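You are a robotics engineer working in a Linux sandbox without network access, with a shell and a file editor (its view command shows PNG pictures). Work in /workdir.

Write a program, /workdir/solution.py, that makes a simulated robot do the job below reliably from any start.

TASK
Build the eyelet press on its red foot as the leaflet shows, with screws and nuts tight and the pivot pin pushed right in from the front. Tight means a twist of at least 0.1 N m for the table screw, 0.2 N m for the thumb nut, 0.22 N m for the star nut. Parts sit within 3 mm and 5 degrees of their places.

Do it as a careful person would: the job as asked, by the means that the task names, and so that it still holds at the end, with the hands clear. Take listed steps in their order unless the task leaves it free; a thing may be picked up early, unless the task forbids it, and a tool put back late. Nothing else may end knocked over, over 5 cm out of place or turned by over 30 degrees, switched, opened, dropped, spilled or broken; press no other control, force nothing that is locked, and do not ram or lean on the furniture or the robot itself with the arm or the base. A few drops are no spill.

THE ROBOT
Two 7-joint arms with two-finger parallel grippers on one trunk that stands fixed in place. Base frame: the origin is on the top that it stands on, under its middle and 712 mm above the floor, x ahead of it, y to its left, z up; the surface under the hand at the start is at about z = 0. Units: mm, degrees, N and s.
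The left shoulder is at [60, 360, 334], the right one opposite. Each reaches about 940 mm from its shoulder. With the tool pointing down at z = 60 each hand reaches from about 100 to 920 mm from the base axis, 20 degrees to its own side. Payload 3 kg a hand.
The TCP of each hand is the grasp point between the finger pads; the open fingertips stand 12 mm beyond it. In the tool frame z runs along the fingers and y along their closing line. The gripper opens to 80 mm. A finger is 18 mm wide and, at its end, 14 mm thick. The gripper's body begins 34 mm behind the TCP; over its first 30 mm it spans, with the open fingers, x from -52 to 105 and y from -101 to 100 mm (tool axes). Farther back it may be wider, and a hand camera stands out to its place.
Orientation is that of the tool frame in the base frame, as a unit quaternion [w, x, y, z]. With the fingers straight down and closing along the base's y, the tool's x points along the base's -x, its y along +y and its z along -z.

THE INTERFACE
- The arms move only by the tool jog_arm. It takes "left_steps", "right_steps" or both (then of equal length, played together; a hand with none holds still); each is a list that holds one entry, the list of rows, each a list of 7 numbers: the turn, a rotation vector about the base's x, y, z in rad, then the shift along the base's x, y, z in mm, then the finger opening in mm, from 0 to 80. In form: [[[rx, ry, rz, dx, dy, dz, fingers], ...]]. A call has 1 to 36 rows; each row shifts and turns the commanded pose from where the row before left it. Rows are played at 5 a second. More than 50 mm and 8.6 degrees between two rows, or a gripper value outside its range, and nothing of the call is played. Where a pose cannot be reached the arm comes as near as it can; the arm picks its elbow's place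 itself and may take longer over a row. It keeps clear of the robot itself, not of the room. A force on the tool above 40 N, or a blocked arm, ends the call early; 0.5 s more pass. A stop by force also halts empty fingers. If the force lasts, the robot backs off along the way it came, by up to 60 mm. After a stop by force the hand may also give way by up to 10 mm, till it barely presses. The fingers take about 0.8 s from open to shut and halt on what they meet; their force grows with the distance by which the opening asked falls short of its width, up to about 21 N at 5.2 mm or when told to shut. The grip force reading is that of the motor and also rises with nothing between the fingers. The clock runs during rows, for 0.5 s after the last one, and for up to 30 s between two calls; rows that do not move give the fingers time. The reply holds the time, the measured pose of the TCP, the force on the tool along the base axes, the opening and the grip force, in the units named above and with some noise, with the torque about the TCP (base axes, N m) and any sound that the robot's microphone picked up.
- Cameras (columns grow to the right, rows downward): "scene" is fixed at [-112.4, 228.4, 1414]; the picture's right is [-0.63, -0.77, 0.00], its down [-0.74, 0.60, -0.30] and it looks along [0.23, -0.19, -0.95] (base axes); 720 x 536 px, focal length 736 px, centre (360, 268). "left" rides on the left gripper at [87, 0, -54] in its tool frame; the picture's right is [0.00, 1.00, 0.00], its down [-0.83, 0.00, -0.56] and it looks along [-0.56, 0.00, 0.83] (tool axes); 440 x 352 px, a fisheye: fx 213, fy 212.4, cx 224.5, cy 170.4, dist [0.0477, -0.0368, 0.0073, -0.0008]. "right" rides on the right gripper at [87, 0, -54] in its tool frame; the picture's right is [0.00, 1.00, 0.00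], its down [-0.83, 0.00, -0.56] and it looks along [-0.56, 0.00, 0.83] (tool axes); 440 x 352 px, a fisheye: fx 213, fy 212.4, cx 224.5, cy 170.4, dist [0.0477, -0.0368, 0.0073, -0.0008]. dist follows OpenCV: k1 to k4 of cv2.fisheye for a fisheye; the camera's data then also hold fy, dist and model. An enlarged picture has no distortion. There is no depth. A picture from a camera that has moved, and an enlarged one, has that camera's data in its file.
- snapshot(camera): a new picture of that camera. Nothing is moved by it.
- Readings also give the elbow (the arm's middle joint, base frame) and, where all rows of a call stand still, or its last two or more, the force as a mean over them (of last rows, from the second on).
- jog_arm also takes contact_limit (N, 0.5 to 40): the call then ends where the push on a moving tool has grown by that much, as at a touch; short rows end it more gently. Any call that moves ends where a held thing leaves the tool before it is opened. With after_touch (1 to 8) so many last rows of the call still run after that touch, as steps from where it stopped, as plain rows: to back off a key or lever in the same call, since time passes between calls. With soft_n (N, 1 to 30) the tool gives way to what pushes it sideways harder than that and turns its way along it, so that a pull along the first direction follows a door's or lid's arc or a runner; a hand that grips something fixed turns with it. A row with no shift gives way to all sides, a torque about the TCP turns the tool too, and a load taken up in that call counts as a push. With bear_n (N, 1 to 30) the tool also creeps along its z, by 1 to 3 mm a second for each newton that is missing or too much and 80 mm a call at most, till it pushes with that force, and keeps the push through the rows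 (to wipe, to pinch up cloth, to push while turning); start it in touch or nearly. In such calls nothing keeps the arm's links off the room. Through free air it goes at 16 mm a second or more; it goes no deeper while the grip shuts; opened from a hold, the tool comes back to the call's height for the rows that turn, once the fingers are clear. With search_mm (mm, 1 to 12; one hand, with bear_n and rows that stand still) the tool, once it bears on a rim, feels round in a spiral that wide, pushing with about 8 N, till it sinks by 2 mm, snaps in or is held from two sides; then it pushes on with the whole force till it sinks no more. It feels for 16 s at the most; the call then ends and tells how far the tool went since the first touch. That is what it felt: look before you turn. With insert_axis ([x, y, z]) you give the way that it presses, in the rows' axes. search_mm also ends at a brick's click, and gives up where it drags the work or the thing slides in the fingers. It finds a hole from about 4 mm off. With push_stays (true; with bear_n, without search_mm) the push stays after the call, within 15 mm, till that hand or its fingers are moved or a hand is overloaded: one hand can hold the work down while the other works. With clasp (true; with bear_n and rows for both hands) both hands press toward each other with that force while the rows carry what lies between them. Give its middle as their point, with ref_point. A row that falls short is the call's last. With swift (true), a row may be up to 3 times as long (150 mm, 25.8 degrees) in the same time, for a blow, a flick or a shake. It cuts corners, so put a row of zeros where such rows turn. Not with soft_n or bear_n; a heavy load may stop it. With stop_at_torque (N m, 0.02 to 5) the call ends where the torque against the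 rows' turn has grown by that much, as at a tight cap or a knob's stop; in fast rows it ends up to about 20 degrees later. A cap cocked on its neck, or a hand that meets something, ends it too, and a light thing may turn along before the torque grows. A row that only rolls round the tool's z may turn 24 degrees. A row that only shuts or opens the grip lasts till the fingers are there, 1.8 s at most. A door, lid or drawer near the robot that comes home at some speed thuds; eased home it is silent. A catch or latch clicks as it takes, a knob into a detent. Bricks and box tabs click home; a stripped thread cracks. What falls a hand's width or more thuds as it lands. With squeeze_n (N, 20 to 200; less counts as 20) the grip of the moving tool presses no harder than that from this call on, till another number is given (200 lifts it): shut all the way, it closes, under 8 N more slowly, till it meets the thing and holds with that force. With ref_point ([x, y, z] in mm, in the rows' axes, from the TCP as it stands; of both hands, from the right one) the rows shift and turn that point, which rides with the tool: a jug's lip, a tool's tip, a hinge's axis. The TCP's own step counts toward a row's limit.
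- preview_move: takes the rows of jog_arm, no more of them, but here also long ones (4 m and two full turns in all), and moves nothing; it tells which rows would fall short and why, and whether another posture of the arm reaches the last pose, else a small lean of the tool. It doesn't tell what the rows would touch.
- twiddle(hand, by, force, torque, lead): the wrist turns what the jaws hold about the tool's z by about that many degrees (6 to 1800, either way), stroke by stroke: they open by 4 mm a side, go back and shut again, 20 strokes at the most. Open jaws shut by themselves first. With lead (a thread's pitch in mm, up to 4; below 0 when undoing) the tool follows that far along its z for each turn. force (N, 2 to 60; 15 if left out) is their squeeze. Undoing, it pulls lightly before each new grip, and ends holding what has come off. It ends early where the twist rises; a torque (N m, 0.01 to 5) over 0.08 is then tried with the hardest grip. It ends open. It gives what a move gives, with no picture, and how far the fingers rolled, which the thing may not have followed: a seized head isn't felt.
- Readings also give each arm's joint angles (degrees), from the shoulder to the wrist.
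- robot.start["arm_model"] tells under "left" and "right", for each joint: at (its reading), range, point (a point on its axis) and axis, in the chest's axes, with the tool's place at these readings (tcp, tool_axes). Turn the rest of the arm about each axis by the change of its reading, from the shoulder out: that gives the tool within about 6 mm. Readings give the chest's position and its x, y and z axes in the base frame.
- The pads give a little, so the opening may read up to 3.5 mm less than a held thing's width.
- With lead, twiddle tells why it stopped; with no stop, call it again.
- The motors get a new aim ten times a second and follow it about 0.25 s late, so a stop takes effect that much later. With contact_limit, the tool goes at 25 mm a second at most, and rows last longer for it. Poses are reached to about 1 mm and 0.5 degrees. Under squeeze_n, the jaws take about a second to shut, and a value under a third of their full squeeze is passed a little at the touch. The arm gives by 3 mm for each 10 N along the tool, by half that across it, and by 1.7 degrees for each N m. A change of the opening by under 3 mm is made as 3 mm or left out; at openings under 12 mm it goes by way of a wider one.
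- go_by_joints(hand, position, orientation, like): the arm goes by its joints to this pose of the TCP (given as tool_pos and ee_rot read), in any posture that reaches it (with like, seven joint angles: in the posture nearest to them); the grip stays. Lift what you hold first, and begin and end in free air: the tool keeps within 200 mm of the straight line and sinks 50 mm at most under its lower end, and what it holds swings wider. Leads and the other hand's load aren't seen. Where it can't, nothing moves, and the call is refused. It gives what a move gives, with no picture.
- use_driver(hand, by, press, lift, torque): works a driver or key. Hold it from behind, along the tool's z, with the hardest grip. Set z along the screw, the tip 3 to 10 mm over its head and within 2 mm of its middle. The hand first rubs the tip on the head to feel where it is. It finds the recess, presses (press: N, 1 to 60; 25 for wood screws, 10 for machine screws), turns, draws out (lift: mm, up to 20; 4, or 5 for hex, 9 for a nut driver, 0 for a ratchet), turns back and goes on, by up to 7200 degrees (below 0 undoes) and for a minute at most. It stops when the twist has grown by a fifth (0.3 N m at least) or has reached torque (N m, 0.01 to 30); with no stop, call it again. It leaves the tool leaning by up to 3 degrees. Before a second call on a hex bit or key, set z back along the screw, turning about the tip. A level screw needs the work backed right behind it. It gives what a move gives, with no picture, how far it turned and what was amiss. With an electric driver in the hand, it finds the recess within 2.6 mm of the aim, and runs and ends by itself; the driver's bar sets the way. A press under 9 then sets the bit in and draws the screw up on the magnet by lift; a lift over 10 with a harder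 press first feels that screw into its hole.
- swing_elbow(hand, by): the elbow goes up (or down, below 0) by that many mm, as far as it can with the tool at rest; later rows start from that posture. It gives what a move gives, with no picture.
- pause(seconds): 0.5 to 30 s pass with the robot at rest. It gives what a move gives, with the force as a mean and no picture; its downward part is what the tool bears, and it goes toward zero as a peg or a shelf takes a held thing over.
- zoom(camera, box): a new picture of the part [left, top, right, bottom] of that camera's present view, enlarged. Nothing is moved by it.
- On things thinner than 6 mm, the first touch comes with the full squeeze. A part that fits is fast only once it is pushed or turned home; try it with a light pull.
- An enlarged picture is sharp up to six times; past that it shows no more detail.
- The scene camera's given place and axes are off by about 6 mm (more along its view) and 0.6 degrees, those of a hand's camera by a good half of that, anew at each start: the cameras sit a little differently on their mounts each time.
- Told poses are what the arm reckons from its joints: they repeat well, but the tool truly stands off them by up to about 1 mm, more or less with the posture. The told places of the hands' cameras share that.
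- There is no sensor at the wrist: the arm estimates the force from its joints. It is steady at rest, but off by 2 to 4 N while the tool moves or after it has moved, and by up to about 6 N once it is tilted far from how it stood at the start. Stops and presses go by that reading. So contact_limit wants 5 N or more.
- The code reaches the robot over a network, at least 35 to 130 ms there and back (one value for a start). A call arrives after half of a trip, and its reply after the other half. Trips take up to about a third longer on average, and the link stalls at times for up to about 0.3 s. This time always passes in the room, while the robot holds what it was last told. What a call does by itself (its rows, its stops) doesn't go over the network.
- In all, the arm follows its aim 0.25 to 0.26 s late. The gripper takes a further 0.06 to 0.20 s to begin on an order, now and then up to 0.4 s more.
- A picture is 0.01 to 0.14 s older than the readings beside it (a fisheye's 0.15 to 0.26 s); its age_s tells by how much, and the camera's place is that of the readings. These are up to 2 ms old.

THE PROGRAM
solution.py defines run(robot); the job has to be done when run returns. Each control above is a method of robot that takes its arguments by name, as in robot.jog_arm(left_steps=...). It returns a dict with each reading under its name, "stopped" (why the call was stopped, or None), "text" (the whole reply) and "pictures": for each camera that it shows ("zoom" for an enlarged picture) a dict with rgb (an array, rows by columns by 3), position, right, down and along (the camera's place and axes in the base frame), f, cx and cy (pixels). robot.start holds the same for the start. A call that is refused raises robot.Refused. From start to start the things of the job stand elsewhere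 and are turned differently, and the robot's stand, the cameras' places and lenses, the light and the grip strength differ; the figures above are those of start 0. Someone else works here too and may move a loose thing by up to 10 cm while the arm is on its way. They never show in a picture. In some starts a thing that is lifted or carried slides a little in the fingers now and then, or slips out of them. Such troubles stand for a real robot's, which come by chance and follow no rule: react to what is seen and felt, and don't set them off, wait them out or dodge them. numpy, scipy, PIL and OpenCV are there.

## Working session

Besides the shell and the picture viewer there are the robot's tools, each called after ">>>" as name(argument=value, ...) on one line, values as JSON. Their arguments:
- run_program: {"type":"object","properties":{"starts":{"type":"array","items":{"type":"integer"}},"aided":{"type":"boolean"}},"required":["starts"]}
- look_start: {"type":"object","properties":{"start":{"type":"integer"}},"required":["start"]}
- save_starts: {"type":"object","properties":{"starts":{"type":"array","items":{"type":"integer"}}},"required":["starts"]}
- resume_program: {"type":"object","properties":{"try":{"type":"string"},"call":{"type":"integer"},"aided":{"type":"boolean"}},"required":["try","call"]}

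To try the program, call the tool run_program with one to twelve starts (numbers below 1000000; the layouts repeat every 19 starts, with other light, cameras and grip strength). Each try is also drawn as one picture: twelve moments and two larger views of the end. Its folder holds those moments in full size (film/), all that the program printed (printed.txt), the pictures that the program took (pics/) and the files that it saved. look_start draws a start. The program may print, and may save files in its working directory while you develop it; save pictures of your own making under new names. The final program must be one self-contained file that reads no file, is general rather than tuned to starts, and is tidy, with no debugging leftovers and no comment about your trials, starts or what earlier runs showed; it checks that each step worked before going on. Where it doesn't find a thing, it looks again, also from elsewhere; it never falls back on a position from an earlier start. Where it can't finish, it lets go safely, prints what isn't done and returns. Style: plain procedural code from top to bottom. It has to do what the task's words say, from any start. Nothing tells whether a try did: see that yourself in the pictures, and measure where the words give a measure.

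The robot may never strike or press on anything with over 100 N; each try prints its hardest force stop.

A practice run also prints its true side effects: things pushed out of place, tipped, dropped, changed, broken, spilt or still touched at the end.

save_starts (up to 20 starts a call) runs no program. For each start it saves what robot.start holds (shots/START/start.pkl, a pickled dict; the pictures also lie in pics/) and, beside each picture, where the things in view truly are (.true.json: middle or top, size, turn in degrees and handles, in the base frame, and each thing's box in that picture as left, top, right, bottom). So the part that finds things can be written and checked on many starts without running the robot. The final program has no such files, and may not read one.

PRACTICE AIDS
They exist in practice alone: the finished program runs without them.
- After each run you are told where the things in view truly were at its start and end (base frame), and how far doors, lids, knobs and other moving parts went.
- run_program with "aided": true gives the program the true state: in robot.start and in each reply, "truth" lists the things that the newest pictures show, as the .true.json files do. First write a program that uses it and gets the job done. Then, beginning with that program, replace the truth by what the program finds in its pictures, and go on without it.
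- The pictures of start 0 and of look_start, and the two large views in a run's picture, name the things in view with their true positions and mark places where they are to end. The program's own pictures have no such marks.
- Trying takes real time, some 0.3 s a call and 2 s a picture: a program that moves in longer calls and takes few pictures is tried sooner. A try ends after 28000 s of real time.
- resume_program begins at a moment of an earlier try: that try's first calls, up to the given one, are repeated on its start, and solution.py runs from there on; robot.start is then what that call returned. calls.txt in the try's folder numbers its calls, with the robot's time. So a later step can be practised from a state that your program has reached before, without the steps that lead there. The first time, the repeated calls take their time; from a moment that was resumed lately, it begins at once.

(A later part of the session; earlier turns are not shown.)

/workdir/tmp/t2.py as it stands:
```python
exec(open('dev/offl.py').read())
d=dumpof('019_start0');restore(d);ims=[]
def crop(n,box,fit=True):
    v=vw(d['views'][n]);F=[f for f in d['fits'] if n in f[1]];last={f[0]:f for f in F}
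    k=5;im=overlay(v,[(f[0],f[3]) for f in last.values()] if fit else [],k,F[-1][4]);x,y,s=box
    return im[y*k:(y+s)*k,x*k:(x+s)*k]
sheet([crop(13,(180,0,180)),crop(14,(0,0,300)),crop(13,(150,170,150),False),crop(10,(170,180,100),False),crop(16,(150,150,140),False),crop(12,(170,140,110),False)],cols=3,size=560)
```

```bash
cd /workdir && cat dev/survey.py dev/grasp.py
```

```text
LOOSE = ['tray', 'driver', 'table', 'anvil', 'guide', 'thumb', 'tube', 'arm', 'spring', 'collar', 'star', 'lever']
TRAY_PLACES = dict(screw1=frame((-73.2, 52, 8)), screw2=frame((-30, 52, 8)), ram=frame((72.1, 52, 8)), pin=frame((69.75, -56, 20)))
CELLS = [np.array([x, y, 0.]) for x in (110, 330, 550) for y in range(-770, 700, 220)]
HIGH = 425.


def begin(robot):
    state.update(robot=robot, reading=dict(robot.start), things={}, held={}, lens={}, mount={}, whites={}, homes={}, placed=[], failed=[], width={}, lost=[], plans={},
                 opening=dict(left=80., right=80.), chance=np.random.default_rng(0))
    for camera in (*HANDS, 'scene'):
        picture = ask('snapshot', camera=camera)['pictures'][camera]
        place = inv(tool(camera) if camera in HANDS else np.eye(4)) @ camera_pose(picture)
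        state['lens'][camera], state['mount'][camera], state['whites'][camera] = dict(picture, place=place), np.eye(4), []
    for hand in HANDS:
        glide(hand, raised(tool(hand), 520 - tool(hand)[2, 3]))


def visit(hand, pose, floor=100.):
    """Takes the tool to a pose in free air, if it can get there."""
    around = surroundings(state['things'], other_arm(hand), floor)
    joints = posture_for(hand, [pose], around, carried_balls(hand), read(hand, 'joint angles'))[1]
    if joints is None or clearance(hand, joints[None], around, carried_balls(hand))[0] < 15:
        return False
    travel(hand, joints, floor)
    jog(hand, [STILL] * 2)
    return True


def park(hand, floor=100.):
    options = rests(hand)
    if np.abs(options - read(hand, 'joint angles')).max(1).min() > 12:
        travel(hand, options[0], floor)


def overview(camera):
    """Pictures of the top from where the camera is: close ones for the parts and wide ones for the tall things."""
    eye = ((tool(camera) if camera in HANDS else np.eye(4)) @ state['lens'][camera]['place'])[:3, 3]
    close = [look(camera, cell, 185) for cell in CELLS if np.linalg.norm((cell - eye)[:2]) < .8 * eye[2]]
    wide = [look(camera, (480, y, 130), 400) for y in (-150, 300)]
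    return [view for view in close if view], [view for view in wide if view]


def survey(turn=0):
    """Pictures of the whole top from high above; each turn takes them from other places."""
    floor = 100. if 'fan' in state['things'] and 'leaflet' in state['things'] else HIGH
    taken = []
    for hand in HANDS:
        park(hand, floor)
    taken.append(overview('scene'))
    for hand, places in (('left', (290, 20)), ('right', (-190, -480))):
        for y in places:
            x, tilt = ((340, 20), (250, 12), (430, 28))[turn % 3]
            if visit(hand, frame((x, y + (0, -90, 90)[turn % 3], 520), 0, tilt) @ FLIP, floor):
                taken.append(overview(hand))
        park(hand, floor)
    return sum((close for close, _ in taken), []), sum((wide for _, wide in taken), [])


def calibrate(camera, views, loose):
    """Fits the camera's mount, and within the given looseness the foot's place, to pictures of the foot."""
    foot, mount, sightings = state['things']['foot'], state['mount'][camera], []
    for view in views:
        middle = dict(view, aim=carry(foot, (50, 0, 0)))
        guesses = suggest(middle, 36, [('foot', LEVEL, yaw_of(foot) + np.array([-2, 0, 2]))], 1.5)
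        if guesses:
            pose, score, _ = settle('foot', max(guesses, key=lambda guess: guess[0])[2], [view], (4, 6, .6, 3), (12, 8, 5, 3))
            if score > .3:
                sightings.append((screened(view, 'foot', pose, all_things()), inv(eye_of(view)) @ pose))
    if len(sightings) < .6 * len(views) or not sightings:
        return False
    views = [view for view, _ in sightings]
    spread = np.r_[6, 6, 8, .6, .6, .6, loose, loose, loose / 3]

    def placed(x):
        return [inv(view['told'] @ mount @ nudge(x[:6])) @ foot @ nudge([x[6], x[7], 0, 0, 0, x[8]]) for view in views]

    def misses(x):
        marks = [[0, -40, 20], [0, 40, 20], [117, 0, 20], [117, 0, 100]]
        return np.r_[np.ravel([carry(a, marks) - carry(b, marks) for a, (_, b) in zip(placed(x), sightings)]), x / spread]
    x = least_squares(misses, np.zeros(9), loss='soft_l1').x
    x += fit(MODELS['foot'], views, lambda more: placed(x + more), spread / 2, (8, 5, 4, 3, 2, 2))
    state['mount'][camera], state['things']['foot'] = mount @ nudge(x[:6]), foot @ nudge([x[6], x[7], 0, 0, 0, x[8]])
    return True


def calibrate_hand(hand):
    park(OTHER[hand])
    views, foot = [], state['things']['foot']
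    for turn, height in ((0, 170), (90, 250), (180, 170), (270, 250)):
        for more, higher in ((0, 0), (30, 0), (-30, 0), (0, 90), (45, 90), (-45, 90)):
            if visit(hand, foot @ frame((40, -10, height + higher), turn + more) @ FLIP):
                views += [look(hand, carry(foot, (x, 0, 20)), 75) for x in (0, 100)]
                break
    views = [view for view in views if view]
    if len(views) < 4 or not calibrate(hand, views, 8):
        raise Trouble(f'the {hand} camera could not be set by the foot')


def find_loose(views):
    """Finds the things that are not yet built in; for those that the views don't show, it looks from elsewhere."""
    names = [name for name in LOOSE if name not in state['placed']]
    missing = find(names, views, 120)
    for turn in (1, 2):
        if missing:
            missing = find(missing, survey(turn)[0], 120)
    if missing:
        raise Trouble('not found: ' + ', '.join(missing))
    for name in names:
        heights = np.array([resting[2, 3] for resting, _ in UPRIGHT[name]])
        state['things'][name][2, 3] = heights[np.abs(heights - state['things'][name][2, 3]).argmin()]
    state['things'].update({name: state['things']['tray'] @ place for name, place in TRAY_PLACES.items() if name not in state['placed']})


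def take_stock():
    """Finds everything on the top and sets the cameras by the foot."""
    close, wide, missing = [], [], ['foot', 'leaflet', 'fan']
    for turn in range(3):
        if missing:
            more_close, more_wide = survey(turn)
            close, wide = close + more_close, wide + more_wide
            missing = (find([name for name in missing if name == 'foot'], more_close, 120, slack=7)
                       + find([name for name in missing if name != 'foot'], wide, 330, step=6, slack=7))
    if missing:
        raise Trouble('not found: ' + ', '.join(missing))
    state['things']['foot'][2, 3] = 0
    for hand in HANDS:
        calibrate_hand(hand)
    if not calibrate('scene', best_views(state['things']['foot'], [view for view in close if view['camera'] == 'scene'], 'foot'), .01):
        close = [view for view in close if view['camera'] != 'scene']
    for name in ('leaflet', 'fan'):
        state['things'][name] = settle(name, state['things'][name], wide, (10, .1, .01, 3), (8, 5, 3, 2), 1.5)[0]
    find_loose(close)
    state['homes'] = dict(state['things'])
ANY_WAY, FOUR_WAYS, TWO_WAYS, CROSSWAYS = range(0, 360, 15), (0, 90, 180, 270), (0, 180), (90, 270)
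# The turns about z that leave a thing the same.
SAME = dict(table=TWO_WAYS, tube=FOUR_WAYS, star=range(0, 360, 60),
            **dict.fromkeys(('screw', 'anvil', 'thumb', 'spring', 'collar', 'ram'), ANY_WAY))
# Where a thing is gripped: x, height of the fingertips, yaws, width, drawback.
GRIPS = dict(table=[(0, 1.5, (0,), 54, 0), (18, 1.5, TWO_WAYS, 54, 9)], screw=[(0, 15, (0,), 11, 0)],
             anvil=[(0, 21.5, (0,), 20, 0)], thumb=[(0, 6.5, (0,), 25.8, 0)], tube=[(0, 46, (0,), 32, 0)],
             guide=[(0, 1.5, TWO_WAYS, 48, 0), (-8, 1.5, TWO_WAYS, 48, 1), (0, 1.5, CROSSWAYS, 36, 2)],
             arm=[(50, 58, (180,), 25.4, 0), (50, 58, (0,), 25.4, 3), (100, 6, TWO_WAYS, 34, 14), (10, 6, TWO_WAYS, 34, 16)],
             spring=[(0, 10, (0,), 22.6, 0)], collar=[(0, 1.2, (0,), 32, 0)], ram=[(0, 80, (0,), 22, 0)],
             star=[(0, 6, (0,), 34, 0), (0, 6, (30,), 38, 3)], pin=[(-13, -10, (0,), 19, 0)],
             lever=[(-60, -6, (0,), 11.8, 2), (-60, -6, (180,), 11.8, 0), (-36, -6, TWO_WAYS, 11.8, 4),
                    (-100, -6, TWO_WAYS, 17.6, 12), (-2, 1, TWO_WAYS, 11.8, 12)],
             driver=[(-42, -11, TWO_WAYS, 33, 0), (-17, -11, TWO_WAYS, 27, 3), (-65, -11, TWO_WAYS, 34, 6)])
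TILTS = {0: 0, 15: 4, -15: 5, 30: 8, -30: 10, 45: 14, -45: 18}
PLAY = 12.
UP = np.array([0, 0, 1.])


def kind(name):
    return name.rstrip('12')


def grips_of(name):
    """Rows of drawback, the tool's pose in the thing's frame, and width; the best first."""
    rows = []
    for x, tips, yaws, width, drawback in GRIPS[kind(name)]:
        for tilt, cost in TILTS.items():
            height = tips + 12 * np.cos(np.radians(tilt)) + 10 * abs(np.sin(np.radians(tilt)))
            poses = [frame((x, 0, height), yaw, tilt) @ FLIP for yaw in (TWO_WAYS if name == 'pin' else yaws)]
            rows += [(drawback + cost, frame(yaw=90 * (name == 'pin')) @ pose, width) for pose in poses]
    return sorted(rows, key=lambda row: row[0])


def equals(name, pose):
    """Rows of a cost and a pose in which the thing is as good as in this one."""
    return [(0, pose @ frame(yaw=yaw)) for yaw in SAME.get(kind(name), (0,))]


def takeable(name, pose, width):
    """Like equals, with the poses into which the closing fingers would rock the lever."""
    rolls = (6, -6, 12, -12) if name == 'lever' and width < 15 else ()
    return equals(name, pose) + [(abs(roll), pose @ frame(roll=roll)) for roll in rolls]


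def scenes_for(hand, things):
    """For each posture in which the other arm may wait: a cost, that posture, and the surroundings; the best first."""
    around, waits = surroundings(things, np.zeros((0, 4))), rests(OTHER[hand])
    there = np.abs(waits - read(OTHER[hand], 'joint angles')).max(1) < 10
    costs = np.where(there, 0, 8 if hand in state['held'] else 2 * (there.any() | (np.arange(len(waits)) > 0)))
    return [(costs[index], waits[index], dict(around, others=np.r_[STAND, robot_balls(OTHER[hand], waits[index])]))
            for index in np.argsort(costs)]


def tightness(gap):
    return (max(0, 11 - gap) / 3) ** 2 if gap > 2 else np.inf


def ways_out(hand, pose, rise, opening, load, solids, around):
    """Rows of a cost and the poses of a bend and of an end from which the arm can travel."""
    bend, found = raised(pose, rise), []
    slants = [-pose[:3, 2], *[unit(np.r_[side, height]) for height in (1.5, .4) for side in disc(2, sides=8)]]
    for direction in [UP, *slants]:
        poses = np.array([frame(direction * way) @ bend for way in range(0, 300, 20)])
        balls = carry_balls(poses, np.r_[hand_balls(opening), load])
        free = np.minimum(room_gaps(balls, dict(around, floor=100.)), ball_gaps(balls, around['others']))
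        last = np.minimum(free, 24).argmax()
        if free[last] > 16 and (last < 1 or room_gaps(balls[1:last + 1, -len(load):], around).min() > -3):
            gap = min(hand_gap(step, opening, solids) for step in poses[:last + 1])
            found.append((tightness(gap - 2) + 3 * (direction is not UP) + last / 10, bend, poses[last]))
            if direction is UP and gap > 12 and len(inverse(hand, poses[last])) > 20:
                break
    return sorted(found, key=lambda row: row[0])


def reach(hand, name, places, grip, width, scenes, moves=(LEVEL,), rise=25., limit=np.inf):
    """The cheapest way to have the gripped thing at one of the places, moved from it by each of the moves."""
    around, best, options, opening = scenes[0][2], dict(cost=limit), [], width + PLAY
    solids = np.r_[np.c_[around['points'], np.zeros(len(around['points']))], STAND]
    solids = solids[np.linalg.norm((solids[:, :3] - places[0][1][:3, 3])[:, :2], axis=1) < 420]
    load = load_balls(name, inv(grip))
    for cost, place in places:
        poses = [place @ move @ grip for move in moves]
        if poses[0][2, 2] < -.6 and len(inverse(hand, poses[0])):
            way = [*poses, *[raised(poses[0], height) for height in np.arange(rise, 5, -15)]]
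            cost += tightness(min(hand_gap(pose, opening, solids) for pose in way))
            cost += 25 * sum(alike(poses[0], pose, 15, 25) for side, pose in state['failed'] if side == hand)
            options.append((cost, place, poses))
    for cost, place, poses in sorted(options, key=lambda option: option[0]):
        for more, wait, around in scenes:
            if cost + more + .5 > best['cost'] or posture_for(hand, poses, around)[0] + cost + more > best['cost']:
                continue
            for detour, bend, top in ways_out(hand, poses[0], rise, opening, load, solids, around):
                if cost + more + detour < best['cost']:
                    effort, joints = posture_for(hand, [top, frame((top - bend)[:3, 3] / 2) @ bend, bend, *poses], around)
                    if cost + more + detour + effort < best['cost']:
                        best = dict(cost=cost + more + detour + effort, hand=hand, place=place, grip=grip, width=width,
                                    bend=bend, top=top, joints=joints, wait=wait)
    return best if 'hand' in best else None


def plan_move(name, things, goals, moves=(LEVEL,), rise=25., suits=None, limit=90.):
    """The cheapest way to take the thing so that it can be set down at one of the goals, or None."""
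    others = {other: pose for other, pose in things.items() if other != name}
    scenes, best = {hand: scenes_for(hand, others) for hand in HANDS}, None
    own = np.c_[model_of(name)['skin'] + [0, 0, 100], np.zeros(len(model_of(name)['skin']))]
    for drawback, grip, width in grips_of(name):
        if suits and not suits(grip) or hand_gap(raised(grip, 100), width + PLAY, own) < 1.5:
            continue
        for hand in HANDS:
            taking = drawback + 2 < limit and reach(hand, name, takeable(name, things[name], width), grip, width, scenes[hand],
                                                    rise=40 if name == 'ram' else 25, limit=limit - drawback)
            setting = taking and reach(hand, name, goals, grip, width, scenes[hand], moves, rise, limit - drawback - taking['cost'])
            if setting:
                limit = drawback + taking['cost'] + setting['cost']
                best = dict(taking, total=limit)
    return best


def free_places(name, things):
    """Rows of a cost and a pose on the top with room round it, where both hands reach."""
    resting = UPRIGHT[name][0][0]
    centre = ball_round(carry(resting, model_of(name)['skin']) * [1, 1, 0])
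    points = thinned(points_of({other: pose for other, pose in things.items() if other != name}), 8)
    tree = cKDTree(np.r_[points[:, :2], disc(160), carry(things['foot'], oblong(330, 190, 50, corner=60) @ np.eye(2, 3))[:, :2]])
    spots = np.array([[x, y] for x in range(140, 520, 20) for y in range(-420, 421, 20)], float)
    ranges = np.array([np.linalg.norm(spots - SHOULDER[hand][:2], axis=1) for hand in HANDS])
    room = tree.query(spots)[0] - centre[3]
    merit = np.minimum(room, 70) - .4 * np.maximum(0, 300 - ranges.min(0)) - .1 * np.maximum(0, ranges.max(0) - 600)
    chosen = []
    for index in np.argsort(-merit):
        if len(chosen) < 5 and all(np.linalg.norm(spots[index] - spots[other]) > 70 for other in chosen):
            chosen.append(index)
    return [((70 - merit[index]) / 10, frame((*spots[index], 0), yaw) @ frame(-centre[:3]) @ resting)
            for index in chosen for yaw in range(0, 360, 45)]
```

```bash
cd /workdir && cat dev/handle.py dev/drive.py
```

```text
def pictures(camera, point, *radii):
    return [view for view in (look(camera, point, radius) for radius in radii) if view]


def regard(camera, name, pose):
    """A close picture of a thing, in a list that is empty if the camera doesn't have it in view."""
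    ball = ball_round(carry(pose, model_of(name)['skin']))
    return pictures(camera, ball[:3], max(50, ball[3] + 15))


def confirm(name, views, spread=(3, .2, .01, 2)):
    """Sets a thing's pose by the views if they bear it out. Gives None if it isn't in sight."""
    if not views:
        return None
    pose, score, sight = settle(name, state['things'][name], views, spread)
    if score > .25 and sight > .1:
        state['things'][name] = pose
        return True
    return False if sight > .3 else None


def go_to_top(plan):
    hand, other = plan['hand'], OTHER[plan['hand']]
    if np.abs(plan['wait'] - read(other, 'joint angles')).max() > 10:
        try:
            travel(other, plan['wait'])
        except Trouble:
            park(hand)
            travel(other, plan['wait'])
    travel(hand, plan['joints'])
    state['plans'][hand] = plan
    careful(hand, plan['top'], 2)


def careful(hand, target, rest=0, limit=10):
    """Moves the tool along a straight line on which it should meet nothing."""
    stopped = glide(hand, target, 5, rest, contact_limit=limit)
    if stopped:
        raise Trouble(f'the {hand} hand was stopped: {stopped}')
    if not alike(tool(hand), target, 4, 3):
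        raise Trouble(f'the {hand} hand fell short')


def advance(hand, way, distance, limit=7):
    """Moves the tool along a direction till it touches, by that distance at the most."""
    count = int(np.ceil(max(distance, 1) / 2))
    return jog(hand, [[0, 0, 0, *way * distance / count]] * count + [STILL], contact_limit=limit)


def holder(name):
    return next((hand for hand, (held, _) in state['held'].items() if held == name), None)


def fit_hold(hand, views, spread):
    """How the thing sits in the fingers, as the views show it, and the score. The spread's z is the way down."""
    name, hold = state['held'][hand]
    pose = tool(hand)
    plumb = pose @ frame(tilt=np.degrees(np.arctan2(-pose[2, 0], -pose[2, 2])))
    seen, score, _ = settle(name, pose @ hold, views, spread, about=plumb)
    return inv(pose) @ seen, score


def see_hold(hand, views, spread=(1, .4, .1, .3, .5, .5)):
    state['held'][hand] = state['held'][hand][0], fit_hold(hand, views, spread)[0]


def check_hold(hand, more=()):
    """Makes sure that the thing is still held, and sees whether it has slid."""
    name, hold = state['held'][hand]
    if abs(read(hand, 'width') - state['width'][hand]) > 5:
        raise Trouble(f'the {name} has left the fingers')
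    views = regard(hand, name, tool(hand) @ hold) + list(more)
    slid, score = fit_hold(hand, views, (.7, .3, 6, .3, 2.5, .3))
    if not alike(slid, hold, 1.2, 2) and score > fit_hold(hand, views, (.5, .3, .2, .3, .5, .3))[1] + .06:
        log('SLID', name, pp(slid @ inv(hold)))
        state['held'][hand] = name, slid
    return views


def take(name, plan):
    """Picks the thing up and lifts it to where the arm can travel."""
    hand, before = plan['hand'], state['things'][name]
    set_fingers(hand, plan['width'] + PLAY)
    go_to_top(plan)
    if confirm(name, regard(hand, name, before)) is False:
        raise Trouble(f'the {name} is not where it was')
    careful(hand, state['things'][name] @ inv(before) @ plan['bend'], 2)
    if not confirm(name, regard(hand, name, state['things'][name])):
        raise Trouble(f'the {name} is not where it was')
    shift = state['things'][name] @ inv(before)
    target = shift @ plan['place'] @ plan['grip']
    line_up(hand, shift @ plan['bend'], .6)
    advance(hand, -UP, tool(hand)[2, 3] - target[2, 3])
    if not alike(tool(hand), target, 2.5, 2):
        raise Trouble(f'the fingers met something at the {name}')
    set_fingers(hand, 0)
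    if abs(read(hand, 'width') + 1 - plan['width']) > 3.5:
        set_fingers(hand, plan['width'] + PLAY)
        raise Trouble(f'the fingers missed the {name}')
    off = inv(tool(hand)) @ target
    state['held'][hand] = name, frame(off[:3, 3] * [1, 0, 1], tilt=np.degrees(off[0, 2])) @ inv(plan['grip'])
    state['width'][hand] = float(read(hand, 'width'))
    see_hold(hand, regard(hand, name, state['things'].pop(name)))
    careful(hand, shift @ plan['bend'], limit=25)
    careful(hand, plan['top'], limit=15)


def bring(hand, goals, moves=(LEVEL,), rise=25.):
    """Carries the held thing to the given height over one of the goals; gives the plan."""
    name, hold = state['held'][hand]
    plan = reach(hand, name, goals, inv(hold), state['width'][hand], scenes_for(hand, state['things']), moves, rise)
    if not plan:
        raise Trouble(f'no way to set the {name} down as it is held')
    go_to_top(plan)
    check_hold(hand)
    careful(hand, plan['bend'] @ hold @ inv(state['held'][hand][1]), 2)
    return plan


def let_go(hand):
    name, hold = state['held'].pop(hand)
    state['things'][name] = tool(hand) @ hold
    set_fingers(hand, min(80., state['width'][hand] + 1 + PLAY))


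def withdraw(plan, name):
    """Takes the open hand away and gives its pictures of the thing from the way."""
    hand = plan['hand']
    careful(hand, raised(tool(hand), plan['bend'][2, 3] - tool(hand)[2, 3]), 2, 15)
    views = regard(hand, name, state['things'][name])
    careful(hand, plan['top'], 2, 15)
    return views + regard(hand, name, state['things'][name])


def set_down(hand, goals):
    """Stands the held thing on the top, at one of the goals."""
    plan, name = bring(hand, goals), state['held'][hand][0]
    advance(hand, -UP, (tool(hand) @ state['held'][hand][1] - plan['place'])[2, 3] + 3, 6)
    let_go(hand)
    state['things'][name][2, 3] = plan['place'][2, 3]
    if confirm(name, withdraw(plan, name)) is False:
        raise Trouble(f'the {name} did not stay where it was put')


def set_aside(name, plan=None):
    goals = free_places(name, state['things'])
    plan = plan or plan_move(name, state['things'], goals)
    if plan:
        take(name, plan)
        set_down(plan['hand'], goals)
    return bool(plan)


def make_room(name):
    """Moves the thing to a free place or, where it can't be taken, the parts next to it."""
    if name in UPRIGHT and set_aside(name):
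        return
    own = cKDTree(points_of({name: state['things'][name]}))
    near = {other: own.query(points_of({other: pose}))[0].min() for other, pose in state['things'].items()
            if other in SEATS and other in UPRIGHT and other != name and other not in state['placed']}
    for count in (1, 2):
        for others in combinations(sorted((other for other in near if near[other] < 110), key=near.get), count):
            rest = {other: pose for other, pose in state['things'].items() if other not in others}
            if plan_move(name, rest, equals(name, rest[name])) and any(set_aside(other) for other in others):
                return
    raise Trouble(f'no way to take the {name}')


def fetch(name, goals, moves=(LEVEL,), rise=25., suits=None):
    """Takes the thing so that it can be set down at one of the goals; gives the hand."""
    for limit in (36, 90, 90, 90):
        plan = plan_move(name, state['things'], goals, moves, rise, suits)
        if plan and plan['total'] > limit and name in UPRIGHT:
            easier = plan_move(name, state['things'], free_places(name, state['things']), limit=plan['total'] - 15)
            if easier and set_aside(name, easier):
                continue
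        if plan:
            take(name, plan)
            return plan['hand']
        make_room(name)
    raise Trouble(f'no way to take the {name}')
REAR, TIP_DOWN = frame((-80, 0, 0), tilt=90), frame((0, 0, 101), tilt=90)
BACKED_OFF = frame((0, 0, -90))


def leaves_rear_free(grip):
    return hand_gap(raised(REAR, 300), 50, carry_balls(raised(grip, 300)[None], hand_balls(40))[0]) > 3


def meeting(grips, side):
    """A pose in the air, pointing to that side, at which both hands can grip the driver; and the postures before it."""
    around, options = surroundings(state['things'], np.zeros((0, 4)), 100.), []
    for x, z, yaw, tilt in product((400, 330, 260), (330, 420), (90, 65, 115), (45, 25, 60)):
        pose = frame((x, 0, z), yaw if side == 'left' else -yaw, tilt)
        ways = {hand: posture_for(hand, [pose @ grip @ BACKED_OFF, pose @ grip], around, hand_balls(80)) for hand, grip in grips.items()}
        balls = np.concatenate([load_balls('driver', pose), *carry_balls(pose @ np.array(list(grips.values())), hand_balls(60))])
        if min(room_gaps(balls, around), ball_gaps(balls, STAND)) > 35:
            options.append((sum(cost for cost, _ in ways.values()), pose, ways))
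    cost, pose, ways = min(options, key=lambda option: option[0], default=(np.inf, None, None))
    if cost == np.inf:
        raise Trouble('no room to pass the driver from hand to hand')
    return pose, {hand: joints for hand, (_, joints) in ways.items()}


def hand_over(giver, grip, width):
    """Passes the driver to the other hand, which takes it with the given grip."""
    taker = OTHER[giver]
    own = inv(state['held'][giver][1])
    pose, postures = meeting({giver: own, taker: grip}, giver if grip is REAR else taker)
    set_fingers(taker, width + 18)
    for hand in (giver, taker):
        travel(hand, postures[hand])
    careful(giver, pose @ own, 2)
    see_hold(giver, check_hold(giver, regard(taker, 'driver', pose)), (1.5, .5, 1.5, 1, 2, 1))
    target = tool(giver) @ state['held'][giver][1] @ grip
    careful(taker, target @ frame((0, 0, -40)))
    line_up(taker, target @ frame((0, 0, -40)), .6)
    careful(taker, target)
    set_fingers(taker, 0)
    log('widths', read(giver, 'width'), read(taker, 'width'), read(giver, 'ft_force'), read(taker, 'ft_force'))
    if abs(read(taker, 'width') + 1 - width) > 6:
        raise Trouble('the second hand missed the driver')
    state['held'][taker], state['width'][taker] = ('driver', inv(grip)), float(read(taker, 'width'))
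    del state['held'][giver]
    set_fingers(giver, state['width'][giver] + 22)
    careful(giver, tool(giver) @ BACKED_OFF, 2)
    see_hold(taker, check_hold(taker, regard(giver, 'driver', pose)), (1, .5, 1, 1, 1, 1))
    park(giver)


def from_behind(hand):
    return state['held'][hand][1][2, 0] > .9


def get_driver():
    """Gives the hand that holds the driver from behind."""
    hand = holder('driver') or fetch('driver', [(0, state['homes']['driver'])], suits=leaves_rear_free)
    if not from_behind(hand):
        mark('held driver')
        state['first grip'] = inv(state['held'][hand][1]), state['width'][hand]
        hand_over(hand, REAR, 33)
        mark('passed driver')
    return holder('driver')


def drive(name):
    """Drives a screw home."""
    hand = get_driver()
    for _ in range(12):
        head = carry(state['things'][name], (0, 0, 22))
        goals = [(0, frame(head + 6 * UP, yaw) @ TIP_DOWN) for yaw in ANY_WAY]
        plan = bring(hand, goals, [frame(roll=roll) for roll in (0, -45, 45)], 15)
        see_hold(hand, check_hold(hand, pictures(hand, head, 50)), (.3, .3, .3, .5, .5, .3))
        seen = settle('foot', state['things']['foot'], regard(hand, 'foot', state['things']['foot']), (1, .1, .01, .3))[0]
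        tip = carry(state['held'][hand][1], (101, 0, 0))
        aim = carry(seen @ inv(state['things']['foot']), head + 6 * UP)
        line_up(hand, frame(aim, yaw_of(tool(hand) @ FLIP)) @ FLIP @ frame(-tip), .6)
        log('before', pp(tool(hand)), read(hand, 'joint angles'))
        reply = ask('use_driver', hand=hand, by=3000, press=10, lift=4, torque=.35)
        log('after', pp(tool(hand)), read(hand, 'joint angles'), read(hand, 'ft_force'), reply['stopped'], reply['turned'])
        height = max(state['things'][name][2, 3] - reply['turned'] / 360, 10)
        state['things'][name] = raised(state['things'][name], height - state['things'][name][2, 3])
        careful(hand, raised(tool(hand), 60), 2, 20)
        pictures(hand, head, 30)
        if 'twist' in (reply['stopped'] or ''):
            return
    raise Trouble(f'{name} did not get tight')


def put_back(name):
    goals = [(0, state['homes'][name])]
    hand = holder(name) or fetch(name, goals)
    if from_behind(hand):
        hand_over(hand, *state['first grip'])
    set_down(holder(name), goals)
```

```bash
cd /workdir && cat dev/job.py dev/t2.py dev/debug.py dev/offl.py tmp/ed.py tmp/fits.py
```

```text
# The leaflet's order: what each part sits on, its seat there, and how far before the seat it first meets something.
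SEATS = dict(table=('foot', frame((0, 0, 20)), 0), screw1=('foot', frame((-28, 0, 16)), 12), screw2=('foot', frame((28, 0, 16)), 12),
             anvil=('foot', frame((0, 0, 7.5)), 20.5), guide=('foot', frame((59, 0, 20)), 20.5),
             thumb=('foot', frame((63, 0, 30)), 10.5), tube=('foot', frame((117, 0, 20)), 101.5),
             arm=('foot', frame((0, 0, 80)), 41.5), spring=('arm', frame((0, 0, 22)), 3),
             collar=('foot', frame((117, 0, 102)), 19.5), ram=('arm', frame((0, 0, -31.5)), 79.5),
             star=('foot', frame((117, 0, 110)), 11.5), lever=('arm', frame((50.3, 0, 65)), 25),
             pin=('arm', frame((50.3, -12.7, 65)), 36))
# For each nut: the pitch of its thread, the degrees of a stroke, and how far the fingers keep above their first grip at the end.
NUTS = dict(thumb=(1., 70, 4.5), star=(1.25, 120, 2.))
# Moves from the seat that the hand needs room for.
MOVES = dict(tube=[frame((0, 0, 13))], pin=[frame((0, -41, 0)), LEVEL],
             **{name: [frame((0, 0, nut[2]), -share * nut[1]) for share in (0, .5, 1)] for name, nut in NUTS.items()})


def seat_of(name):
    base, seat, _ = SEATS[name]
    return state['things'][base] @ seat


def aim(hand, name, turn, way):
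    """Lines the held part up just before its seat; gives the tool's pose with the part seated."""
    base, _, entry = SEATS[name]
    for _ in range(3):
        views = pictures(hand, seat_of(name)[:3, 3] - way * entry, 50) + check_hold(hand)
        see_hold(hand, views, (.7, .3, .1, .3, .3, .3))
        seen = settle(base, state['things'][base], views + regard(hand, base, state['things'][base]), (1, .1, .01, .3))[0]
        target = seen @ SEATS[name][1] @ turn @ inv(state['held'][hand][1])
        ready = frame(-way * (entry + 4)) @ target
        done = alike(tool(hand), ready, 2.5, 1)
        line_up(hand, ready)
        if done:
            break
    return target


def push_home(hand, target, way, force=10, enough=1.2):
    """Moves the tool along the way to the target, and feels for the opening if it's stopped. Gives what is left of the way."""
    def left():
        return (target - tool(hand))[:3, 3] @ way
    for _ in range(3):
        advance(hand, way, left() + 3)
        if left() > enough:
            jog(hand, [STILL] * 5, bear_n=force, search_mm=4, insert_axis=way.tolist())
        if left() < enough:
            break
    return left()


def turn_nut(hand, degrees, step):
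    """One stroke; gives the twist that the nut bore at its end, and leaves the fingers open."""
    count, start = int(np.ceil(degrees / step)), tool(hand)
    stopped = jog(hand, [[0, 0, -np.radians(degrees) / count, 0, 0, 0]] * count + [STILL] * 2, stop_at_torque=.45)
    log('  turned', '%.0f' % np.degrees(difference(start, tool(hand))[2]), bool(stopped), read(hand, 'ft_torque')[2], read(hand, 'width'))
    if stopped:
        jog(hand, [[0, 0, -np.radians(.4), 0, 0, 0]] * 3 + [STILL] * 3)
    twist, force, width = read(hand, 'ft_torque')[2], read(hand, 'ft_force'), read(hand, 'width')
    set_fingers(hand, state['width'][hand] + 9)
    log('  twist %.2f' % (twist - read(hand, 'ft_torque')[2]), '%.0f' % np.degrees(difference(start, tool(hand))[2]), width, force - read(hand, 'ft_force'), read(hand, 'joint angles').round())
    return twist - read(hand, 'ft_torque')[2], np.degrees(-difference(start, tool(hand))[2])


def screw_down(hand, name, seat):
    """Turns a nut down its stud, stroke by stroke, till it is tight."""
    pitch, stroke, lowest = NUTS[name]
    height = (tool(hand) @ state['held'][hand][1] - seat)[2, 3]
    grip = seat @ grips_of(name)[0][1]
    grip = frame(grip[:3, 3], yaw_of(tool(hand) @ FLIP)) @ FLIP
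    for k in range(int(360 * (height / pitch + 3) / stroke)):
        twist, turned = turn_nut(hand, stroke, 20 if height > 2 else 5)
        height -= pitch * turned / 360
        log('stroke', k, '%.1f' % height)
        if twist > .28:
            return
        change = difference(tool(hand), raised(grip, max(height, lowest)))
        jog(hand, [change / np.ceil(stroke / 8)] * int(np.ceil(stroke / 8)) + [STILL] * 2)
        if k % 6 == 0:
            seen, score, _ = settle(name, raised(seat, height), regard(hand, name, raised(seat, height)), (.3, 2, .01, 1))
            height = (seen - seat)[2, 3] if score > .3 else height
            log('NUT', pp(inv(seat) @ seen))
        set_fingers(hand, 0)
    raise Trouble(f'the {name} nut did not get tight')


def upright(grip):
    return grip[2, 2] < -.99


def mount(name):
    """Fetches a part and puts it in its seat."""
    entry, moves = SEATS[name][2], MOVES.get(name, [LEVEL])
    way = seat_of(name)[:3, 1] if name == 'pin' else -UP
    rise, goals = 25 if name == 'pin' else max(25, entry + 6) - moves[0][2, 3], equals(name, seat_of(name))
    hand = holder(name) or fetch(name, goals, moves, rise, upright if name in NUTS else None)
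    mark('held ' + name)
    plan = bring(hand, goals, moves, rise)
    careful(hand, frame(-way * (entry + 5)) @ plan['place'] @ inv(state['held'][hand][1]), 2)
    target = aim(hand, name, inv(seat_of(name)) @ plan['place'], way)
    if name in NUTS:
        advance(hand, way, 16, 6)
        log('nut at', (tool(hand) - target)[2, 3])
        screw_down(hand, name, target @ state['held'][hand][1])
    elif name == 'tube':
        push_home(hand, raised(target, 16), way)
    elif push_home(hand, target, way) > 2.5:
        log('NOT HOME')
    let_go(hand)
    state['things'][name] = plan['place']
    state['placed'].append(name)
    views = withdraw(plan, name)
    for view in views:
        pose, score, sight = settle(name, plan['place'], [view], (1.5, 2, 2, 2))
        base = settle(SEATS[name][0], state['things'][SEATS[name][0]], [view], (1.5, .3, .01, .4))
        log('CHECK', name, pp(inv(base[0] @ inv(state['things'][SEATS[name][0]]) @ plan['place']) @ pose), '%.2f %.2f base %.2f' % (score, sight, base[1]))


def back_off(hand):
    """Takes the hand back into free air the way it came."""
    if hand in state['held'] and abs(read(hand, 'width') - state['width'][hand]) > 5:
        state['lost'].append(state['held'].pop(hand)[0])
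    plan = state['plans'].pop(hand, None)
    if plan:
        state['failed'].append((hand, plan['place'] @ plan['grip']))
        if tool(hand)[2, 3] < plan['bend'][2, 3]:
            glide(hand, raised(tool(hand), (plan['bend'] - tool(hand))[2, 3]), 5, contact_limit=20)
        glide(hand, frame((plan['top'] - tool(hand))[:3, 3]) @ tool(hand), 5, 2, contact_limit=20)


def recover():
    """After a step that went wrong: hands clear, and a new look at where things are."""
    for hand in HANDS:
        back_off(hand)
    if not state['held']:
        find_loose(survey()[0])


STEPS = [(mount, 'table'), (mount, 'screw1'), (mount, 'screw2'), (drive, 'screw1'), (drive, 'screw2'), (put_back, 'driver'),
         *[(mount, name) for name in list(SEATS)[3:]]]
traced('plan_move', 'take', 'bring', 'aim', 'push_home', 'set_down', 'make_room', 'hand_over')
def run(robot):
    try:
        if 'BLOB' in globals(): resume(robot, BLOB)
        else: begin(robot); take_stock(); mark('stock')
        state.setdefault('step', 0); state.setdefault('lost', []); state.setdefault('plans', {})
        for action, name in STEPS[state['step']:]:
            for attempt in range(4):
                try: action(name); break
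                except Trouble as e:
                    log('TROUBLE', action.__name__, name, e); print('T:', name, str(e)[-60:]); mark('trouble')
                    recover()
            else: raise Trouble('gave up')
            state['step'] += 1; mark(action.__name__ + ' ' + name)
        for hand in HANDS: park(hand)
        print('DONE')
    except Exception: log(traceback.format_exc()); print('FAILED', traceback.format_exc()[-100:])
    finish()


# ---- development only ----
import pickle, time, functools, traceback, warnings; warnings.simplefilter("ignore")
np.set_printoptions(precision=2, suppress=True, linewidth=170)
LOG = open('log.txt', 'w'); VIEWS = []; T0 = time.time(); CALLS = [0]
def log(*a): print('[%d %.0fs]' % (CALLS[0], state.get('reading', {}).get('clock', 0)), *a, file=LOG, flush=True)
def pp(T): return '(%.1f %.1f %.1f | %.1f %.1f %.1f)' % (*T[:3, 3], *Rotation.from_matrix(T[:3, :3]).as_euler('ZYX', degrees=True))
def short(a):
    if isinstance(a, np.ndarray): return pp(a) if a.shape == (4, 4) else str(a) if a.size < 9 else '<arr>'
    if isinstance(a, (list, tuple)): return '[' + ' '.join(short(x) for x in a) + ']' if len(a) < 9 else '<%d>' % len(a)
    if isinstance(a, dict) and 'grip' in a: return '<%s tilt %.0f cost %.0f %.0f wait %.0f at %s top %s>' % (a['hand'], np.degrees(np.arcsin(a['grip'][2, 0])), a['cost'], a.get('total', 0), a['wait'][0], pp(a['place'] @ a['grip'] @ FLIP), a['top'][:3, 3].round())
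    if isinstance(a, dict): return '<view>' if 'tone' in a else '{' + ' '.join(f'{k}={short(v)}' for k, v in a.items()) + '}' if len(a) < 9 and 'tree' not in a else '<dict>'
    return '%.2f' % a if isinstance(a, float) else str(a)
def traced(*names):
    for n in names:
        def wrap(f):
            @functools.wraps(f)
            def g(*a, **k):
                t = time.process_time()
                try: r = f(*a, **k)
                except Exception as e: log(f.__name__, *map(short, a), 'RAISED', repr(e)); raise
                log(f.__name__, *map(short, a), short(k) if k else '', '->', short(r), 'cpu %.1f' % (time.process_time() - t)); return r
            return g
        globals()[n] = wrap(globals()[n])
_ask, _make_view, _look = ask, make_view, look
def ask(control, **k):
    try: r = _ask(control, **k)
    except state['robot'].Refused as e: log('REFUSED', control, str(e)[:200]); raise
    CALLS[0] += 1
    extra = [l for l in r['text'].split('\n') if l and not l.startswith(('left_', 'right_', 'chest', 'clock', 'stops so far', 'left joints allow', 'right joints allow'))]
    if control != 'zoom' and control != 'snapshot' and (extra or r.get('stopped')): log('  >', control, ' / '.join(extra)[:400])
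    return r
def make_view(camera, picture): return dict(_make_view(camera, picture), rgb=picture['rgb'])
def look(*a):
    v = _look(*a)
    if v:
        v['n'] = len(VIEWS); w = {k: x for k, x in v.items() if k not in ('tone', 'rgb')}
        VIEWS.append(dict(w, jpg=cv2.imencode('.webp', v['rgb'], [cv2.IMWRITE_WEBP_QUALITY, 97])[1], call=CALLS[0]))
    return v
def snapshot_state():
    s = {k: v for k, v in state.items() if k not in ('robot', 'reading', 'lens', 'rated')}
    s['lens'] = {c: {k: v for k, v in l.items() if k != 'rgb'} | dict(shape=l['rgb'].shape) for c, l in state['lens'].items()}
    return pickle.loads(pickle.dumps(s))
MARKS = []
def mark(tag): MARKS.append((tag, CALLS[0], snapshot_state())); log('MARK', tag)
def finish():
    mark('end'); pickle.dump(dict(views=VIEWS, marks=MARKS, fits=FITS), open('dump.pkl', 'wb'))
    log('real %.0f cpu %.0f' % (time.time() - T0, time.process_time()))

_settle = settle
QUIET = [0]
def settle(name, pose, views, spread, *a, **k):
    r = _settle(name, pose, views, spread, *a, **k)
    if not QUIET[0]:
        d = difference(pose, r[0]); R = k['about'][:3, :3] if k.get('about') is not None else np.eye(3)
        log('   fit', name, [v.get('n') for v in views], 'hold' if k.get('about') is not None else '', 'd', d[3:] @ R, np.degrees(d[:3] @ R), 'score %.2f sight %.2f' % r[1:])
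        FITS.append((name, [v.get('n') for v in views], pose, r[0], k.get('things') or all_things(), CALLS[0]))
    return r
FITS = []
_find = find
def find(*a, **k):
    QUIET[0] += 1
    try: r = _find(*a, **k)
    finally: QUIET[0] -= 1
    for n in a[0]:
        R = sorted([x for x in state['rated'] if x[1] == n], key=lambda x: -x[0])
        log('   found', n, 'MISSING' if n in r else pp(state['things'][n]), ' '.join('%.2f' % x[0] + ('*' if n not in r and np.linalg.norm((x[2] - state['things'][n])[:3, 3]) < 10 else '') for x in R))
    return r
def resume(robot, blob):
    import base64, zlib
    CALLS[0] = FIRST_CALL
    state.update(pickle.loads(zlib.decompress(base64.b64decode(blob))), robot=robot, reading=dict(robot.start))
    for l in state['lens'].values(): l['rgb'] = np.zeros(l['shape'], np.uint8)
# offline: loads all final modules; restore(run, mark) sets state from a dump
import pickle,time,sys,glob,os
for f in 'head geo kin mod parts fit see body io plan find survey grasp handle drive job'.split():
    if os.path.exists(f'/workdir/dev/{f}.py'): exec(compile(open(f'/workdir/dev/{f}.py').read(),f+'.py','exec'))
np.set_printoptions(precision=2,suppress=True,linewidth=170)
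def pp(T): return '(%.1f %.1f %.1f | %.1f %.1f %.1f)' % (*T[:3, 3], *Rotation.from_matrix(T[:3, :3]).as_euler('ZYX', degrees=True))
def dumpof(run): return pickle.load(open(glob.glob(f'/workdir/runs/{run}*/dump.pkl')[-1] if '_' not in str(run) else f'/workdir/runs/{run}/dump.pkl','rb'))
def restore(d,mark=-1):
    m=d['marks'][mark] if isinstance(mark,int) else [x for x in d['marks'] if x[0]==mark][-1]
    state.clear();state.update(pickle.loads(pickle.dumps(m[2])));state.setdefault('reading',{});state.setdefault('whites',dict(left=[],right=[],scene=[]))
def vw(w):
    rgb=cv2.imdecode(w['jpg'],1);t=w['told']
    v=make_view(w['camera'],dict(rgb=rgb,position=t[:3,3],right=t[:3,0],down=t[:3,1],along=t[:3,2],f=w['f'],cx=w['centre'][0],cy=w['centre'][1]))
    return dict(w,tone=v['tone'],rgb=rgb)
def overlay(v,items=(),k=1,things=None):
    im=cv2.resize((255*(v['rgb']/255.)**.7).astype(np.uint8)[:,:,::-1],None,fx=k,fy=k,interpolation=cv2.INTER_CUBIC)
    for n,T in items:
        w=screened(v,n,T,things if things is not None else dict(items));m=model_of(n);to=inv(eye_of(v))@T
        for u in project(v,carry(to,m['points'][in_sight(m,w,to,w['blockers'])])): cv2.circle(im,tuple(int(a) for a in (u*k-.5)*16),10,(0,255,0),-1,cv2.LINE_AA,4)
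    cv2.putText(im,'%s %s'%(v['camera'],v.get('n')),(im.shape[1]//2-40,14),0,.5,(255,0,255),1)
    return im
def sheet(ims,out='tmp/a.png',cols=4,size=440):
    ims=[cv2.resize(i[:,(i.shape[1]-i.shape[0])//2:][:,:i.shape[0]],(size,size),interpolation=cv2.INTER_AREA) for i in ims]
    while len(ims)%cols: ims.append(ims[0]*0)
    cv2.imwrite(out,np.vstack([np.hstack(ims[i:i+cols]) for i in range(0,len(ims),cols)]))
def sub(f,a,b,n=1):
    f='/workdir/dev/'+f+'.py'
    s=open(f).read(); assert s.count(a)>=1,(f,a); open(f,'w').write(s.replace(a,b) if n==0 else s.replace(a,b,n))
exec(open('dev/offl.py').read())
r=glob.glob(f'runs/{sys.argv[1]}*')[0][5:];d=dumpof(r);restore(d);ims=[]
for a in sys.argv[2:]:
    n=int(a);v=vw(d['views'][n]);F=[f for f in d['fits'] if n in f[1]]
    last={f[0]:f for f in F}
    ims.append(overlay(v,[(f[0],f[3]) for f in last.values()],2,F[-1][4]) if F else overlay(v,[],2))
sheet(ims,cols=min(3,len(ims)),size=int(os.environ.get('S',520)))
```

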